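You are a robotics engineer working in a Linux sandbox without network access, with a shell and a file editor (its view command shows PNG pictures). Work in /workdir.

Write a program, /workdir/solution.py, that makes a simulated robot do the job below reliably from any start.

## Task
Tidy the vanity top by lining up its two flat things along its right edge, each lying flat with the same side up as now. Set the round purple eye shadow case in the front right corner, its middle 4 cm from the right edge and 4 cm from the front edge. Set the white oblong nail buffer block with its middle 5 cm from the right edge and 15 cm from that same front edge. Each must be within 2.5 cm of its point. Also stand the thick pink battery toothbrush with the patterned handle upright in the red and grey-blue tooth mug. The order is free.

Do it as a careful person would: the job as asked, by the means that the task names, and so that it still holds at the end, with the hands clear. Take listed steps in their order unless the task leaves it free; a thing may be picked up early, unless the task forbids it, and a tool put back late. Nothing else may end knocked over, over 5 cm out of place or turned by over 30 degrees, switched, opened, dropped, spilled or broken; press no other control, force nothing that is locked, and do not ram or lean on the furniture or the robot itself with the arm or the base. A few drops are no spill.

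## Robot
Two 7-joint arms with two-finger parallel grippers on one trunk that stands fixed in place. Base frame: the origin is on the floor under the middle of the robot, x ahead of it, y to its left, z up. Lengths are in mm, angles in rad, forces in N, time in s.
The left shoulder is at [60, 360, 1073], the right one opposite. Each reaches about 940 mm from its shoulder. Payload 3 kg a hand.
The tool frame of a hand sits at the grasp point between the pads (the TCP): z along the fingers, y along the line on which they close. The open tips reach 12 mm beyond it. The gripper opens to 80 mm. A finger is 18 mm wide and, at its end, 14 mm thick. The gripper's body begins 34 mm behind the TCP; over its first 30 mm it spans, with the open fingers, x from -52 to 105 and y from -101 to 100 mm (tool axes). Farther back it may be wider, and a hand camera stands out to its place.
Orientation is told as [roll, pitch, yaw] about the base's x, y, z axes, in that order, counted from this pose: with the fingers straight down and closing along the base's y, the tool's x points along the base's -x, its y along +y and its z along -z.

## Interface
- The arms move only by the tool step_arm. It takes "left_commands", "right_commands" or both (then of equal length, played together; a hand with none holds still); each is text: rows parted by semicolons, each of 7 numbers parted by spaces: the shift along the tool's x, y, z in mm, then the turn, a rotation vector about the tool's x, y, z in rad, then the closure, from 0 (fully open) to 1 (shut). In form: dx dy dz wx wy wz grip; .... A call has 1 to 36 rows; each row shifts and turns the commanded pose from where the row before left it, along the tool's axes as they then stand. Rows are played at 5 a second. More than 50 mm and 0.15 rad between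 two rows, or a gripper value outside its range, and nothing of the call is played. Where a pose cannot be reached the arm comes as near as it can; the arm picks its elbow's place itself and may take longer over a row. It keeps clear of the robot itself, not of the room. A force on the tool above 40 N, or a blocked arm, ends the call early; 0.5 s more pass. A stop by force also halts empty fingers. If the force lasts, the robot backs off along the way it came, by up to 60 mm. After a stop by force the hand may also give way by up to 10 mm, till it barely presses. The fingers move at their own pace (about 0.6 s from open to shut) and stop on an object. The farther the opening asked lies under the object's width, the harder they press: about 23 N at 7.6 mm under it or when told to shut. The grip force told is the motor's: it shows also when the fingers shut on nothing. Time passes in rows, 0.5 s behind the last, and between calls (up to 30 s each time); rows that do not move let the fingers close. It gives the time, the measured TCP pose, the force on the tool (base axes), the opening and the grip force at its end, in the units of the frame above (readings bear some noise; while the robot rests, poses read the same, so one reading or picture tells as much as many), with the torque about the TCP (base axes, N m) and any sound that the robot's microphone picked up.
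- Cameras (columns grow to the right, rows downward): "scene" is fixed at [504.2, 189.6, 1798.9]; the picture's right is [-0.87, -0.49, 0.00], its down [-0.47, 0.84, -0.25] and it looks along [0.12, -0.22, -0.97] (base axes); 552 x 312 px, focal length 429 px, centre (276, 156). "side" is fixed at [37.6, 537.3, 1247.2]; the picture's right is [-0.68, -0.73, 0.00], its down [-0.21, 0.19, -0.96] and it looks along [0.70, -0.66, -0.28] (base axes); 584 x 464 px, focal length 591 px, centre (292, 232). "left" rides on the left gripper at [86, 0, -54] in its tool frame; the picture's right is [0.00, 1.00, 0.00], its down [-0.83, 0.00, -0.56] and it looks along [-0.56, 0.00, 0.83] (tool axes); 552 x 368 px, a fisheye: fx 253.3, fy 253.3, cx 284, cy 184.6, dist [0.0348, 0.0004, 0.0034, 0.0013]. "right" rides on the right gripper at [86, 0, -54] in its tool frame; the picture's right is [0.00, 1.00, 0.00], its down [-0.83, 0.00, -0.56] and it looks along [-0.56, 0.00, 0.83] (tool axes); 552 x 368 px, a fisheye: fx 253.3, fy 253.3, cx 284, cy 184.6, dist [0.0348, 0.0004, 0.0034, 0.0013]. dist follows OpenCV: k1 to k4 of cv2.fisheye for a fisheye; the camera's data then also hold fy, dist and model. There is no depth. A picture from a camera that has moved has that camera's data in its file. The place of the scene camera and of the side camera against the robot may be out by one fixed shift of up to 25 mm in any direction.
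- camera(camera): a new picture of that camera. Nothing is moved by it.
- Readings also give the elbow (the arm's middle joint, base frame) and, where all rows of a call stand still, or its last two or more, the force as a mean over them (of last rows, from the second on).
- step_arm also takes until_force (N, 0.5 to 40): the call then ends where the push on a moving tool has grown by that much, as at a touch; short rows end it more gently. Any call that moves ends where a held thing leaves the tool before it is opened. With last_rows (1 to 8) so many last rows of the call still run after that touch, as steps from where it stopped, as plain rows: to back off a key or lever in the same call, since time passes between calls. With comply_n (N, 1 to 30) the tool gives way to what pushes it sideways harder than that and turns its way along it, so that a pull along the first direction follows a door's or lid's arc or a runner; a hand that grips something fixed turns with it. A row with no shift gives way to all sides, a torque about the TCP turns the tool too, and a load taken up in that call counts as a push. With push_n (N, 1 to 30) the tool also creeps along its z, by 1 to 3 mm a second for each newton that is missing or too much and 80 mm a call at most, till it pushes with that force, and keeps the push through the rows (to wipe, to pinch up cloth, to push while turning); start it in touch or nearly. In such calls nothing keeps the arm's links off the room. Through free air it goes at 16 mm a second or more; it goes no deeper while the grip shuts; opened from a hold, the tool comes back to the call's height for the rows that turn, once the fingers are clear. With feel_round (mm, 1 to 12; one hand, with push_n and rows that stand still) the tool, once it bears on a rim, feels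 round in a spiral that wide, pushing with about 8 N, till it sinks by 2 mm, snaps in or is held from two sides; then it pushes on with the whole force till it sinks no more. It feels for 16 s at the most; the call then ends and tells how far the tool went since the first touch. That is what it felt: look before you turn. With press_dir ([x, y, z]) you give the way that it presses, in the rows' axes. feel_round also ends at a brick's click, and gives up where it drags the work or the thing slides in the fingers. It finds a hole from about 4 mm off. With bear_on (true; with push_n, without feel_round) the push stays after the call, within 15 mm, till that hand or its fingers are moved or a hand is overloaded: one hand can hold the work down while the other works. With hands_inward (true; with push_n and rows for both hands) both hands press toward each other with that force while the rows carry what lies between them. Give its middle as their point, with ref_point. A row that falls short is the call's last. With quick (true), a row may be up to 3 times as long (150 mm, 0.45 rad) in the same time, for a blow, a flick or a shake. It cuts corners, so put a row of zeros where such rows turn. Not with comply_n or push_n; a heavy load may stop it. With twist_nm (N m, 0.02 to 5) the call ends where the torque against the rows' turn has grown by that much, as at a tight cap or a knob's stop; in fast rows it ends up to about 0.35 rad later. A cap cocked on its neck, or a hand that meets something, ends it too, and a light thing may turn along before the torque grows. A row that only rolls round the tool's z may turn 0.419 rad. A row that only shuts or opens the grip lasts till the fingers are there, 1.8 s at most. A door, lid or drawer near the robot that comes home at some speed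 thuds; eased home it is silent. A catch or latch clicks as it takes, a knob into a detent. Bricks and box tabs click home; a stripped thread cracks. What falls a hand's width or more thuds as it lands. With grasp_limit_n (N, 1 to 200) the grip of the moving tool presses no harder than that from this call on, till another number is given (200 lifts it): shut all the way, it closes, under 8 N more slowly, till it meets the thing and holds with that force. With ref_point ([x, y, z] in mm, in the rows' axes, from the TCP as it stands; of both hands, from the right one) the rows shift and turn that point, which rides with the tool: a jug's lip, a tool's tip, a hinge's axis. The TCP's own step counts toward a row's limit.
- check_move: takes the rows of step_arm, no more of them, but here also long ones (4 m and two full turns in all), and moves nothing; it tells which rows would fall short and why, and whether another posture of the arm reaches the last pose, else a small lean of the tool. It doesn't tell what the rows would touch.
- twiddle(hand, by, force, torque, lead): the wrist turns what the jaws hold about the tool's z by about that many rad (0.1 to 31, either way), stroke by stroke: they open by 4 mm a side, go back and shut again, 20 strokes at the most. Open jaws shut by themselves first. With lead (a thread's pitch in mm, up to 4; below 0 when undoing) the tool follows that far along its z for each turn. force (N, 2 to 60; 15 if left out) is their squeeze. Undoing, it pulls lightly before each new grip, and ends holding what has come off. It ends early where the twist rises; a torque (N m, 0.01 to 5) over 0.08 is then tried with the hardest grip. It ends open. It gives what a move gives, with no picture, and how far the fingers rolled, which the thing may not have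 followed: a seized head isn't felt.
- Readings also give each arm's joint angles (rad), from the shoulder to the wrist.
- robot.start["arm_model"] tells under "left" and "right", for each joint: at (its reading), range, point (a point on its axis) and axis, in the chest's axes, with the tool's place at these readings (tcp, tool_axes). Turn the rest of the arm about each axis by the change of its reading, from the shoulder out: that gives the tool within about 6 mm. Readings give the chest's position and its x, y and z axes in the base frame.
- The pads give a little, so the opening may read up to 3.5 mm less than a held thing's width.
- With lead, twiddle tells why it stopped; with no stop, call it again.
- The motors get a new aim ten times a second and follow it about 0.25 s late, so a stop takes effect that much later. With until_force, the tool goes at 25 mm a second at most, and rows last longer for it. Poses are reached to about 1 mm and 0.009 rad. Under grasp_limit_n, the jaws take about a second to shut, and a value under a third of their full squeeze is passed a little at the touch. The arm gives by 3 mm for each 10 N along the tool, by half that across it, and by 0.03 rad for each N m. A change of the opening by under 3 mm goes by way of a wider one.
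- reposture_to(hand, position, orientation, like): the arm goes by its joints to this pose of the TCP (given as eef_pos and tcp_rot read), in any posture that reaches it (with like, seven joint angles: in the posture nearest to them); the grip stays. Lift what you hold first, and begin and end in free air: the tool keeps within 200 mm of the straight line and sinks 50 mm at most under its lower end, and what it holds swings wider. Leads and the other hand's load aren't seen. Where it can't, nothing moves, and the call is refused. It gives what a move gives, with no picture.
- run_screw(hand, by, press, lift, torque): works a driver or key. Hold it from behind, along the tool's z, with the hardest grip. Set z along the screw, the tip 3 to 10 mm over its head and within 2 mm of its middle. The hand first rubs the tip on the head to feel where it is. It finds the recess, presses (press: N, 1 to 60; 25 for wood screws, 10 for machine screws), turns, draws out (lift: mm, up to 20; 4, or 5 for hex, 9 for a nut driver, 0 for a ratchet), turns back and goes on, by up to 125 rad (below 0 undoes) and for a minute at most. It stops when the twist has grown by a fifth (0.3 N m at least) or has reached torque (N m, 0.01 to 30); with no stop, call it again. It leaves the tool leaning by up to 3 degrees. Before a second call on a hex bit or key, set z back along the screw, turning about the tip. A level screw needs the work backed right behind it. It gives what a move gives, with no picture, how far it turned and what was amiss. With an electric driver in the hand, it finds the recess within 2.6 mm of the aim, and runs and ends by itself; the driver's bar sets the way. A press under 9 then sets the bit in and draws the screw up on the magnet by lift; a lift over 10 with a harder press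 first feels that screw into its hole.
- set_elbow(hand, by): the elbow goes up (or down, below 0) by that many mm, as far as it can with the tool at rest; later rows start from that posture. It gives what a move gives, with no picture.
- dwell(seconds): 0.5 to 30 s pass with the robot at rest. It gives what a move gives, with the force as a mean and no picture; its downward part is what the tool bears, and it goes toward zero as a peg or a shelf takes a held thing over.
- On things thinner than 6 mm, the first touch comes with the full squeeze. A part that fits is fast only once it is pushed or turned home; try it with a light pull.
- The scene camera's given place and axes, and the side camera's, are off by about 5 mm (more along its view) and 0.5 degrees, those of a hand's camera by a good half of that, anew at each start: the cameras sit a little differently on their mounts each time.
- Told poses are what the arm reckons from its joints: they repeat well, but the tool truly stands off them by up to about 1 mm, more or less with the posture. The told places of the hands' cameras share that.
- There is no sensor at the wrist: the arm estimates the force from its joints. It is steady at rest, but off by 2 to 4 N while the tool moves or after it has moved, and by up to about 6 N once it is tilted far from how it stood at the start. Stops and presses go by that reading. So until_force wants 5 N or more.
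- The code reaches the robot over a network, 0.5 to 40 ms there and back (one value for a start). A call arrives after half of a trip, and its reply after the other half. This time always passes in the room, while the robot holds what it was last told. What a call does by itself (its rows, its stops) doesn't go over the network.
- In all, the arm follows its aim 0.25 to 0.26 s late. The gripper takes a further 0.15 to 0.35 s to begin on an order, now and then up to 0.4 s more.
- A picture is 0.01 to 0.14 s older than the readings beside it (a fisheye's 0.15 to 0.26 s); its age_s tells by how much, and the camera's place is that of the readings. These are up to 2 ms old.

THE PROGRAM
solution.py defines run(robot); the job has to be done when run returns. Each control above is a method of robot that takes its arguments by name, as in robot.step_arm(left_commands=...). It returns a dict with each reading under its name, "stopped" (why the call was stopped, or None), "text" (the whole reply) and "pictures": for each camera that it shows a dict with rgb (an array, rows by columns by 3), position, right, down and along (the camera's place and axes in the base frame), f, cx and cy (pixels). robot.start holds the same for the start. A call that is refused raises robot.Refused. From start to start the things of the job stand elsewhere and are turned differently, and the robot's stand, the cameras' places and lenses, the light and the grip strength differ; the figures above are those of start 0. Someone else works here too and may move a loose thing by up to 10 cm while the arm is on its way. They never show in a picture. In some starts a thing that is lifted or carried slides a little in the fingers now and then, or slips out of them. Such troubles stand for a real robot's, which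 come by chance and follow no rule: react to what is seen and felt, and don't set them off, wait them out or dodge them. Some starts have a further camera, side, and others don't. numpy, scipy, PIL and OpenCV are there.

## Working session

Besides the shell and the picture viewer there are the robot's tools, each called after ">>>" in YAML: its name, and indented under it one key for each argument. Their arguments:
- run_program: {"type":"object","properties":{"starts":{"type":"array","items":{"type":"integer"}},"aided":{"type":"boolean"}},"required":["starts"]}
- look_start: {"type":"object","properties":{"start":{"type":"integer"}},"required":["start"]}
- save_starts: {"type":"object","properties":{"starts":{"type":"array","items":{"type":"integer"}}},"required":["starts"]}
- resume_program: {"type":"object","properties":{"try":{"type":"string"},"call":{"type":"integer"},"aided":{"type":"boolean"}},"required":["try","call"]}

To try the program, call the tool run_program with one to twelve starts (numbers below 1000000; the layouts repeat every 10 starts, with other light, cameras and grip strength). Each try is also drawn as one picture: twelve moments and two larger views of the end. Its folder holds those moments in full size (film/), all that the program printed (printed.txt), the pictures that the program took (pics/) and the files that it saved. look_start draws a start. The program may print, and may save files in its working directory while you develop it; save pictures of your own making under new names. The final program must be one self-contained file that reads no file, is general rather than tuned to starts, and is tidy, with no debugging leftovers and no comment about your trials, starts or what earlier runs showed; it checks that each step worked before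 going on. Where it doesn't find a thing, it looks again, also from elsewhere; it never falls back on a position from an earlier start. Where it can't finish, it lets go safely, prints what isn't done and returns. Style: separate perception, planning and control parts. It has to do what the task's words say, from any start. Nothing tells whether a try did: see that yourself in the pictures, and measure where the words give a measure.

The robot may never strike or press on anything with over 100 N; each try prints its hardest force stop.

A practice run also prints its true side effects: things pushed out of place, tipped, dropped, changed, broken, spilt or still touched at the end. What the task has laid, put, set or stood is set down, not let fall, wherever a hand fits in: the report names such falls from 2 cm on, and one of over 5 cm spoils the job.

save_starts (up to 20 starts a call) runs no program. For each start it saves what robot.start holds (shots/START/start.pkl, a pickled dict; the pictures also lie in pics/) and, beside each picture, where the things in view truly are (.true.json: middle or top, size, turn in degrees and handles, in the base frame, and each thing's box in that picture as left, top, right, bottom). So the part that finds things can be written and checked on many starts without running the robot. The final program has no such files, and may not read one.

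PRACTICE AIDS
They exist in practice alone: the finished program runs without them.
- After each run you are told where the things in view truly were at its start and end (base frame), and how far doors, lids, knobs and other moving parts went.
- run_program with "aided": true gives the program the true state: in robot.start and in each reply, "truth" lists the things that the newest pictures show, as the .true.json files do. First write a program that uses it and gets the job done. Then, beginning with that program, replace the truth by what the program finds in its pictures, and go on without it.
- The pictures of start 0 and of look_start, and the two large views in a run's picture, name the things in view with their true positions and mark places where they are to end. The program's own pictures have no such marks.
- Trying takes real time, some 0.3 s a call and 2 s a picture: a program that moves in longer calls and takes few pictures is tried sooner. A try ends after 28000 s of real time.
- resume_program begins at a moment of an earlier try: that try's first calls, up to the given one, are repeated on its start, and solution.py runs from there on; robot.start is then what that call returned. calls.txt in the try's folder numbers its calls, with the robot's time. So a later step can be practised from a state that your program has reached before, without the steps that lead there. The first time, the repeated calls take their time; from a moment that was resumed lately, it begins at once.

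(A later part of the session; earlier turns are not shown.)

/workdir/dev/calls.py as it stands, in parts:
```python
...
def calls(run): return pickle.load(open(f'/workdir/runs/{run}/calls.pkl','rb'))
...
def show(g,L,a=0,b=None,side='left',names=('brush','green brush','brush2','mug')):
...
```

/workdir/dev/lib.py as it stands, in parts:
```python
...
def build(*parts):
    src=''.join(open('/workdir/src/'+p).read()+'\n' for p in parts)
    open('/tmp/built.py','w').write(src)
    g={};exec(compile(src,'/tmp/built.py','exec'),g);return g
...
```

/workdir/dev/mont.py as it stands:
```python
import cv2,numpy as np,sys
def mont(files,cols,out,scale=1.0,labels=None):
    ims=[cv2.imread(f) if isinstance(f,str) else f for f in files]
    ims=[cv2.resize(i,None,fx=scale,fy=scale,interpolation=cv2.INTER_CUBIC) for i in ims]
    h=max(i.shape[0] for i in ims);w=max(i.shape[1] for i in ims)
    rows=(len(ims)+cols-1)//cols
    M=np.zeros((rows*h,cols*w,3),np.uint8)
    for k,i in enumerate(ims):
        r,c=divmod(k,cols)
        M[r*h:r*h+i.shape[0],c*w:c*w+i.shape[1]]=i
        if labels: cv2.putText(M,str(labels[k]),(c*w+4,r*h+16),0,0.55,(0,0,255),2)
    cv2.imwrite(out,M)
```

>>> run_program:
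  starts: [10,16,17,41]
  aided: true

```text
start 10: the program ran to its end; ended at 189 s after 140 calls; force stops 0; side effects: none; picture: runs/015_start10/film.png
truly, at the start (base frame, mm): nail buffer middle [577.0, 76.0, 838.0], turned -90.0 degrees; vanity right top top [650.0, 0.0, 830.0], turned -90.0 degrees; eye shadow case middle [638.0, 37.0, 835.0], turned -12.0 degrees; battery toothbrush middle [856.0, 157.0, 919.0], turned -90.0 degrees; tooth mug middle [839.0, 78.0, 893.0], turned -90.0 degrees; lotion bottle pump middle [717.0, -326.0, 993.0], slid to -0.0 (shut 0.0, open 13.0); lotion bottle pump middle [816.0, -318.0, 1033.0], slid to -0.0 (shut 0.0, open 13.0); mouth rinse bottle flip lid middle [804.0, -41.0, 1000.0], turned to -0.0 degrees (shut 0.0, open 150.0); toothbrush middle [760.0, -42.0, 938.0], turned -141.0 degrees; deodorant can cap middle [674.0, -448.0, 961.0], turned -80.0 degrees; toothbrush middle [752.0, -25.0, 938.0], turned -165.0 degrees; toothbrush middle [773.0, -53.0, 938.0], turned -122.0 degrees; toothbrush middle [751.0, -8.0, 938.0], turned 175.0 degrees; toothbrush middle [756.0, 9.0, 938.0], turned 153.0 degrees; deodorant can cap middle [668.0, -362.0, 856.0], turned -90.0 degrees; lotion bottle middle [724.0, -328.0, 866.0], turned -105.0 degrees
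truly, at the end (base frame, mm): nail buffer middle [675.0, -58.0, 838.0], turned -1.0 degrees; vanity right top top [650.0, 0.0, 830.0], turned -90.0 degrees; eye shadow case middle [562.0, -69.0, 835.0], turned -13.0 degrees; battery toothbrush middle [831.0, 77.0, 923.0], turned -114.0 degrees; tooth mug middle [839.0, 78.0, 893.0], turned -90.0 degrees; washbasin tap lever middle [827.0, 398.0, 937.0], turned to -0.0 degrees (shut 0.0, open 28.0); deodorant can cap middle [674.0, -448.0, 961.0], turned -80.0 degrees; lotion bottle pump middle [717.0, -326.0, 993.0], slid to -0.0 (shut 0.0, open 13.0)
truly, parts that move: lotion bottle pump slides from 0 (shut) to 13 (open) mm: -0 at the start, -0 to -0 on the way, -0 at the end; mouth rinse bottle flip lid turns from 0 (shut) to 150 (open) degrees: -0 at the start, -0 to -0 on the way, -0 at the end; eye shadow case lid turns from 0 (shut) to 125 (open) degrees: -0 at the start, -0 to -0 on the way, -0 at the end; washbasin tap lever turns from 0 (shut) to 28 (open) degrees: -0 at the start, -0 to -0 on the way, -0 at the end
Looking again: the buffer was missed
Done.

start 16: the program ran to its end; ended at 158 s after 117 calls; force stops 0; side effects: none; picture: runs/015_start16/film.png
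truly, at the start (base frame, mm): nail buffer middle [460.0, -6.0, 838.0], turned -90.0 degrees; vanity right top top [550.0, 0.0, 830.0], turned -90.0 degrees; eye shadow case middle [549.0, 95.0, 835.0], turned -109.0 degrees; battery toothbrush middle [756.0, 157.0, 919.0], turned -90.0 degrees; tooth mug middle [739.0, 78.0, 893.0], turned -90.0 degrees; washbasin tap lever middle [727.0, 398.0, 937.0], turned to -0.0 degrees (shut 0.0, open 28.0); lotion bottle pump middle [617.0, -326.0, 993.0], slid to -0.0 (shut 0.0, open 13.0); lotion bottle pump middle [716.0, -318.0, 1033.0], slid to -0.0 (shut 0.0, open 13.0); mouth rinse bottle flip lid middle [704.0, -41.0, 1000.0], turned to -0.0 degrees (shut 0.0, open 150.0); deodorant can cap middle [574.0, -448.0, 961.0], turned -80.0 degrees; toothbrush middle [656.0, 9.0, 938.0], turned 153.0 degrees; battery toothbrush middle [758.0, 127.0, 919.0], turned -90.0 degrees; toothbrush middle [660.0, -41.0, 938.0], turned -141.0 degrees; toothbrush middle [673.0, -53.0, 938.0], turned -122.0 degrees; toothbrush middle [722.0, 28.0, 938.0], turned 60.0 degrees; hair claw jaw middle [728.0, 467.0, 856.0], turned to -0.0 degrees (shut 0.0, open 50.0)
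truly, at the end (base frame, mm): nail buffer middle [573.0, -61.0, 838.0], turned 0.0 degrees; vanity right top top [550.0, 0.0, 830.0], turned -90.0 degrees; eye shadow case middle [463.0, -69.0, 835.0], turned -110.0 degrees; battery toothbrush middle [734.0, 77.0, 923.0], turned -113.0 degrees; tooth mug middle [739.0, 78.0, 893.0], turned -90.0 degrees; lotion bottle pump middle [617.0, -326.0, 993.0], slid to -0.0 (shut 0.0, open 13.0); washbasin tap lever middle [727.0, 398.0, 937.0], turned to -0.0 degrees (shut 0.0, open 28.0); deodorant can cap middle [574.0, -448.0, 961.0], turned -80.0 degrees; hand lotion bottle pump middle [745.0, 651.0, 1029.0], slid to -0.0 (shut 0.0, open 13.0)
truly, parts that move: washbasin tap lever turns from 0 (shut) to 28 (open) degrees: -0 at the start, -0 to -0 on the way, -0 at the end; lotion bottle pump slides from 0 (shut) to 13 (open) mm: -0 at the start, -0 to -0 on the way, -0 at the end; mouth rinse bottle flip lid turns from 0 (shut) to 150 (open) degrees: -0 at the start, -0 to -0 on the way, -0 at the end; hair claw jaw turns from 0 (shut) to 50 (open) degrees: -0 at the start, -0 to -0 on the way, -0 at the end; eye shadow case lid turns from 0 (shut) to 125 (open) degrees: -0 at the start, -0 to -0 on the way, -0 at the end; hand lotion bottle pump slides from 0 (shut) to 13 (open) mm: -0 at the start, -0 to -0 on the way, -0 at the end
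Done.

start 17: the program ran to its end; ended at 162 s after 120 calls; force stops 0; side effects: none; picture: runs/015_start17/film.png
truly, at the start (base frame, mm): nail buffer middle [378.0, 488.0, 838.0], turned -45.0 degrees; vanity right top top [460.0, 530.0, 830.0], turned -45.0 degrees; eye shadow case middle [439.0, 650.0, 835.0], turned 130.0 degrees; battery toothbrush middle [494.0, 787.0, 919.0], turned -45.0 degrees; tooth mug middle [538.0, 719.0, 893.0], turned -45.0 degrees; toothbrush middle [536.0, 596.0, 938.0], turned -140.0 degrees; toothbrush middle [549.0, 585.0, 938.0], turned -120.0 degrees; toothbrush middle [528.0, 612.0, 938.0], turned -162.0 degrees; toothbrush middle [567.0, 579.0, 938.0], turned -96.0 degrees; mouth rinse bottle flip lid middle [598.0, 610.0, 1000.0], turned to -0.0 degrees (shut 0.0, open 150.0); toothbrush middle [584.0, 580.0, 938.0], turned -77.0 degrees; toothpaste tube middle [544.0, 639.0, 920.0], turned 30.0 degrees; toothbrush middle [561.0, 671.0, 938.0], turned 105.0 degrees; mouth rinse bottle middle [598.0, 610.0, 917.0], turned -45.0 degrees; eye shadow case lid middle [439.0, 650.0, 843.0], turned to -0.0 degrees (shut 0.0, open 125.0); toothbrush middle [619.0, 637.0, 938.0], turned 12.0 degrees
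truly, at the end (base frame, mm): nail buffer middle [518.0, 503.0, 838.0], turned 46.0 degrees; vanity right top top [460.0, 530.0, 830.0], turned -45.0 degrees; eye shadow case middle [445.0, 419.0, 835.0], turned 130.0 degrees; battery toothbrush middle [534.0, 715.0, 923.0], turned -71.0 degrees; tooth mug middle [538.0, 719.0, 893.0], turned -45.0 degrees; washbasin tap lever middle [303.0, 937.0, 937.0], turned to -0.0 degrees (shut 0.0, open 28.0); hand lotion bottle pump middle [137.0, 1129.0, 1029.0], slid to -0.0 (shut 0.0, open 13.0)
truly, parts that move: mouth rinse bottle flip lid turns from 0 (shut) to 150 (open) degrees: -0 at the start, -0 to -0 on the way, -0 at the end; eye shadow case lid turns from 0 (shut) to 125 (open) degrees: -0 at the start, -0 to -0 on the way, -0 at the end; washbasin tap lever turns from 0 (shut) to 28 (open) degrees: -0 at the start, -0 to -0 on the way, -0 at the end; lotion bottle pump slides from 0 (shut) to 13 (open) mm: -0 at the start, -0 to -0 on the way, -0 at the end; hand lotion bottle pump slides from 0 (shut) to 13 (open) mm: -0 at the start, -0 to -0 on the way, -0 at the end
Done.

start 41: the program ran to its end; ended at 152 s after 114 calls; force stops 0; side effects: none; picture: runs/015_start41/film.png
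truly, at the start (base frame, mm): nail buffer middle [555.0, -122.0, 838.0], turned -90.0 degrees; vanity right top top [600.0, -50.0, 830.0], turned -90.0 degrees; eye shadow case middle [612.0, 34.0, 835.0], turned -83.0 degrees; battery toothbrush middle [806.0, 107.0, 919.0], turned -90.0 degrees; tooth mug middle [789.0, 28.0, 893.0], turned -90.0 degrees; lotion bottle pump middle [667.0, -376.0, 993.0], slid to -0.0 (shut 0.0, open 13.0); lotion bottle pump middle [766.0, -368.0, 1033.0], slid to -0.0 (shut 0.0, open 13.0); deodorant can cap middle [624.0, -498.0, 961.0], turned -80.0 degrees; hairspray can cap middle [722.0, -500.0, 951.0], turned -90.0 degrees; mouth rinse bottle flip lid middle [754.0, -91.0, 1000.0], turned to -0.0 degrees (shut 0.0, open 150.0); deodorant can cap middle [618.0, -412.0, 856.0], turned -90.0 degrees; toothbrush middle [723.0, -103.0, 938.0], turned -122.0 degrees; toothbrush middle [710.0, -91.0, 938.0], turned -141.0 degrees; lotion bottle middle [674.0, -378.0, 866.0], turned -105.0 degrees; toothbrush middle [702.0, -74.0, 938.0], turned -165.0 degrees; sun spray bottle cap middle [618.0, -588.0, 946.0], turned -90.0 degrees
truly, at the end (base frame, mm): nail buffer middle [622.0, -111.0, 838.0], turned -1.0 degrees; vanity right top top [600.0, -50.0, 830.0], turned -90.0 degrees; eye shadow case middle [512.0, -121.0, 835.0], turned -83.0 degrees; battery toothbrush middle [783.0, 26.0, 923.0], turned -114.0 degrees; tooth mug middle [789.0, 28.0, 893.0], turned -90.0 degrees; lotion bottle pump middle [667.0, -376.0, 993.0], slid to -0.0 (shut 0.0, open 13.0); deodorant can cap middle [624.0, -498.0, 961.0], turned -80.0 degrees; washbasin tap lever middle [777.0, 348.0, 937.0], turned to -0.0 degrees (shut 0.0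, open 28.0); hand lotion bottle pump middle [795.0, 602.0, 1029.0], slid to -0.0 (shut 0.0, open 13.0); sun spray bottle cap middle [618.0, -588.0, 946.0], turned -90.0 degrees; deodorant can cap middle [618.0, -412.0, 856.0], turned -90.0 degrees
truly, parts that move: lotion bottle pump slides from 0 (shut) to 13 (open) mm: -0 at the start, -0 to -0 on the way, -0 at the end; mouth rinse bottle flip lid turns from 0 (shut) to 150 (open) degrees: -0 at the start, -0 to -0 on the way, -0 at the end; eye shadow case lid turns from 0 (shut) to 125 (open) degrees: -0 at the start, -0 to -0 on the way, 0 at the end; washbasin tap lever turns from 0 (shut) to 28 (open) degrees: -0 at the start, -0 to -0 on the way, -0 at the end; hand lotion bottle pump slides from 0 (shut) to 13 (open) mm: -0 at the start, -0 to -0 on the way, -0 at the end
Done.
```

View /workdir/runs/015_start10/film.png

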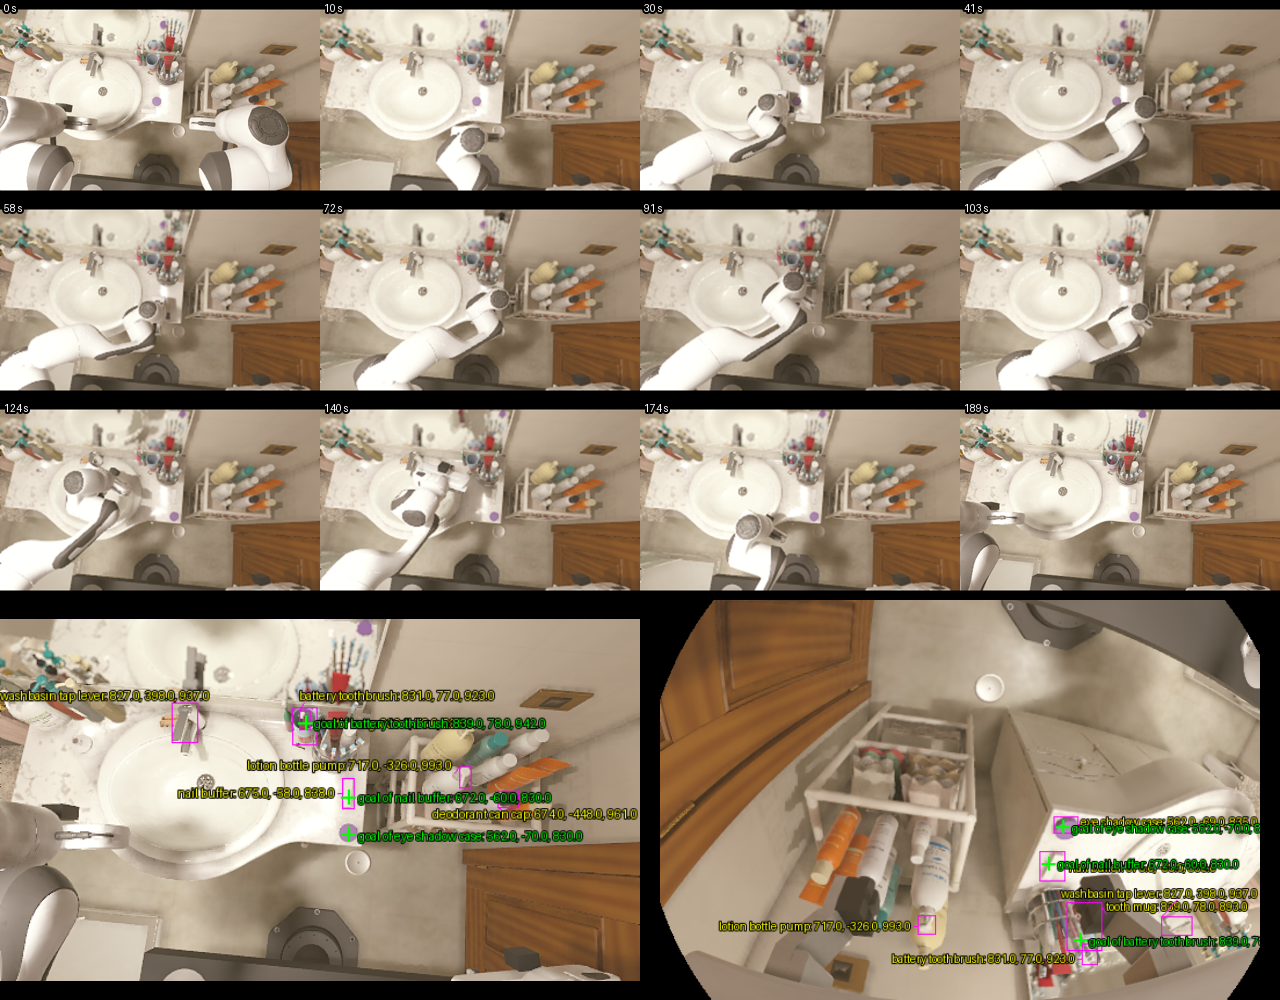

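```bash
cd /workdir; cat runs/015_start10/notes.txt; cat > /tmp/s2.py <<'E'
import sys
sys.path.insert(0,'/workdir/dev')
from calls import *
g=build('a_head.py','b_perception.py')
L=calls(sys.argv[1])
show(g,L,int(sys.argv[2]),int(sys.argv[3]),side=sys.argv[4] if len(sys.argv)>4 else 'left',names=tuple(sys.argv[5].split(',')) if len(sys.argv)>5 else ('buffer','case'))
E
python3 /tmp/s2.py 015_start10 18 42
```

```text
  vanity 0.949690682547433 1.0 0.949690682547433 [0.5364957681817574, 0.4603897057113571, 0.425097291238009, 0.27537702121191976]
  find buffer [ 54.6 185.8] [0.82 1.  ]
  find case [116.3 145.8] [0.78 1.  ]
  frame [ 521.3 -109.7  830. ] 0.14
  find brush [334.9 265.4] [0.88 1.  ]
  find green brush [336.8 235.3] [0.9 1. ]
  find mug [316.9 186.8] [0.76 0.85]
  in mug 0.0
  follow buffer [2.2 1.9] [0.7 1. ]
Looking again: the buffer was missed
  find buffer [ 31.4 101.5] [0.71 1.  ]
  find case [116.3 145.4] [0.77 1.  ]
  frame [ 521.  -109.4  830. ] 0.18
  find brush [335.  265.6] [0.86 1.  ]
  find green brush [336.9 235.4] [0.9 1. ]
  find mug [317.1 186.9] [0.77 0.85]
  in mug 0.0
  follow buffer [1.9 1.9] [0.76 1.  ]
  find buffer [152.9  52.2] [0.71 1.  ]
  find case [116.3 146.1] [0.8 1. ]
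  frame [ 521.3 -109.3  830. ] 0.0
  find brush [333.6 266.4] [0.88 1.  ]
  find green brush [336.  236.1] [0.9 1. ]
  find mug [316.1 187.6] [0.76 0.85]
  in mug 0.0
  follow case [ 0.2 -0.3] [0.7 1. ]
  find buffer [152.9  51.9] [0.67 1.  ]
  find case [40.2 39.5] [0.8 0.9]
  frame [ 520.8 -109.4  830. ] 0.07
  find brush [334.2 265.9] [0.88 1.  ]
  find green brush [336.1 235.8] [0.89 1.  ]
  find mug [316.6 187.7] [0.76 0.84]
  in mug 0.0
  follow brush [0.5 1.7] [0.88 1.  ]
  follow brush [1.2 0. ] [0.83 1.  ]
  held [49.1  0.4 41. ] [0.9  0.85]
  held [48.6  0.4 43.4] [0.87 0.88]
  follow mug [ 0.9 -1.4] [0.88 0.29]
  held [48.8  0.2 43.3] [0.86 0.88]
  held [48.2 -0.1 43.8] [0.83 0.88]
  follow mug [0.6 0.9] [0.79 0.44]
  down [-0.7  0.7 -2.2] [-0.31  0.91  0.71  1.66 -0.53 -0.19 -0.09]
  find buffer [153.1  52.5] [0.7 1. ]
  find case [39.9 39.6] [0.81 0.9 ]
  frame [ 521.1 -109.7  830. ] 0.0
  find brush [-30. 300.] [0. 0.]
  find green brush [336.3 236.8] [0.89 1.  ]
  find mug [316.  188.9] [0.73 0.85]
  in mug 1.0
Done.
18 step_ survey>looks>try_travel t=21 [129.2 171.2 230.4] yaw10 gap80.0 F[-0.1 -1.3 -1.1]  | buffer[ 55 186   8] case[116 147   5]
19 camer survey>looks>look | buffer[ 55 186   8] case[116 147   5]
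21 step_ survey>looks>try_travel t=24 [168.  331.2 210.8] yaw-30 gap80.0 F[-0.5 -0.8 -1. ]  | buffer[ 55 186   8] case[116 147   5]
22 camer survey>looks>look | buffer[ 55 186   8] case[116 147   5]
25 step_ take_next_step>move_a_flat>carry_flat>travel>try_travel t=27 [ 53.4 214.3 147.7] yaw-90 gap46.0 F[1.7 0.  0.6]  | buffer[ 55 186   8] case[116 147   5]
26 camer take_next_step>move_a_flat>carry_flat>look | buffer[ 55 186   8] case[116 147   5]
27 step_ take_next_step>move_a_flat>carry_flat>move t=30 [ 55.4 193.4  39.2] yaw-89 gap46.0 F[ 0.6 -0.7  0.6]  | buffer[ 32 101   8] case[116 147   5]
28 step_ take_next_step>move_a_flat>carry_flat>feel t=32 [ 55.4 188.4  15.9] yaw-89 gap46.0 F[ 0.5 -0.8  0.4]  | buffer[ 32 101   8] case[116 147   5]
29 step_ take_next_step>move_a_flat>carry_flat>set_gap t=33 [ 55.4 188.4  15.9] yaw-89 gap0.0 F[ 0.6 -0.9  0.2]  | buffer[ 32 101   8] case[116 147   5]
30 step_ take_next_step>move_a_flat>carry_flat>set_down>move t=35 [ 54.9 204.4  89.4] yaw-89 gap0.0 F[ 0.3 -0.9 -0.6]  | buffer[ 32 101   8] case[116 147   5]
32 step_ survey>looks>try_travel t=39 [-61.2 131.  200.4] yaw0 gap79.8 F[ 1.6  0.5 -0.2]  | buffer[ 32 101   8] case[116 147   5]
33 camer survey>looks>look | buffer[ 32 101   8] case[116 147   5]
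35 step_ survey>looks>try_travel t=41 [ 39.1  41.  169.8] yaw10 gap79.8 F[ 1.1 -0.5 -0.7]  | buffer[ 32 101   8] case[116 147   5]
36 camer survey>looks>look | buffer[ 32 101   8] case[116 147   5]
38 step_ survey>looks>try_travel t=43 [-41.6 261.1 200.2] yaw-25 gap79.8 F[ 0.2 -0.4 -0.5]  | buffer[ 32 101   8] case[116 147   5]
39 camer survey>looks>look | buffer[ 32 101   8] case[116 147   5]
41 step_ survey>looks>try_travel t=49 [129.1 171.8 229.5] yaw10 gap79.8 F[ 1.3 -0.9 -0.5]  | buffer[ 32 101   8] case[116 147   5]
```

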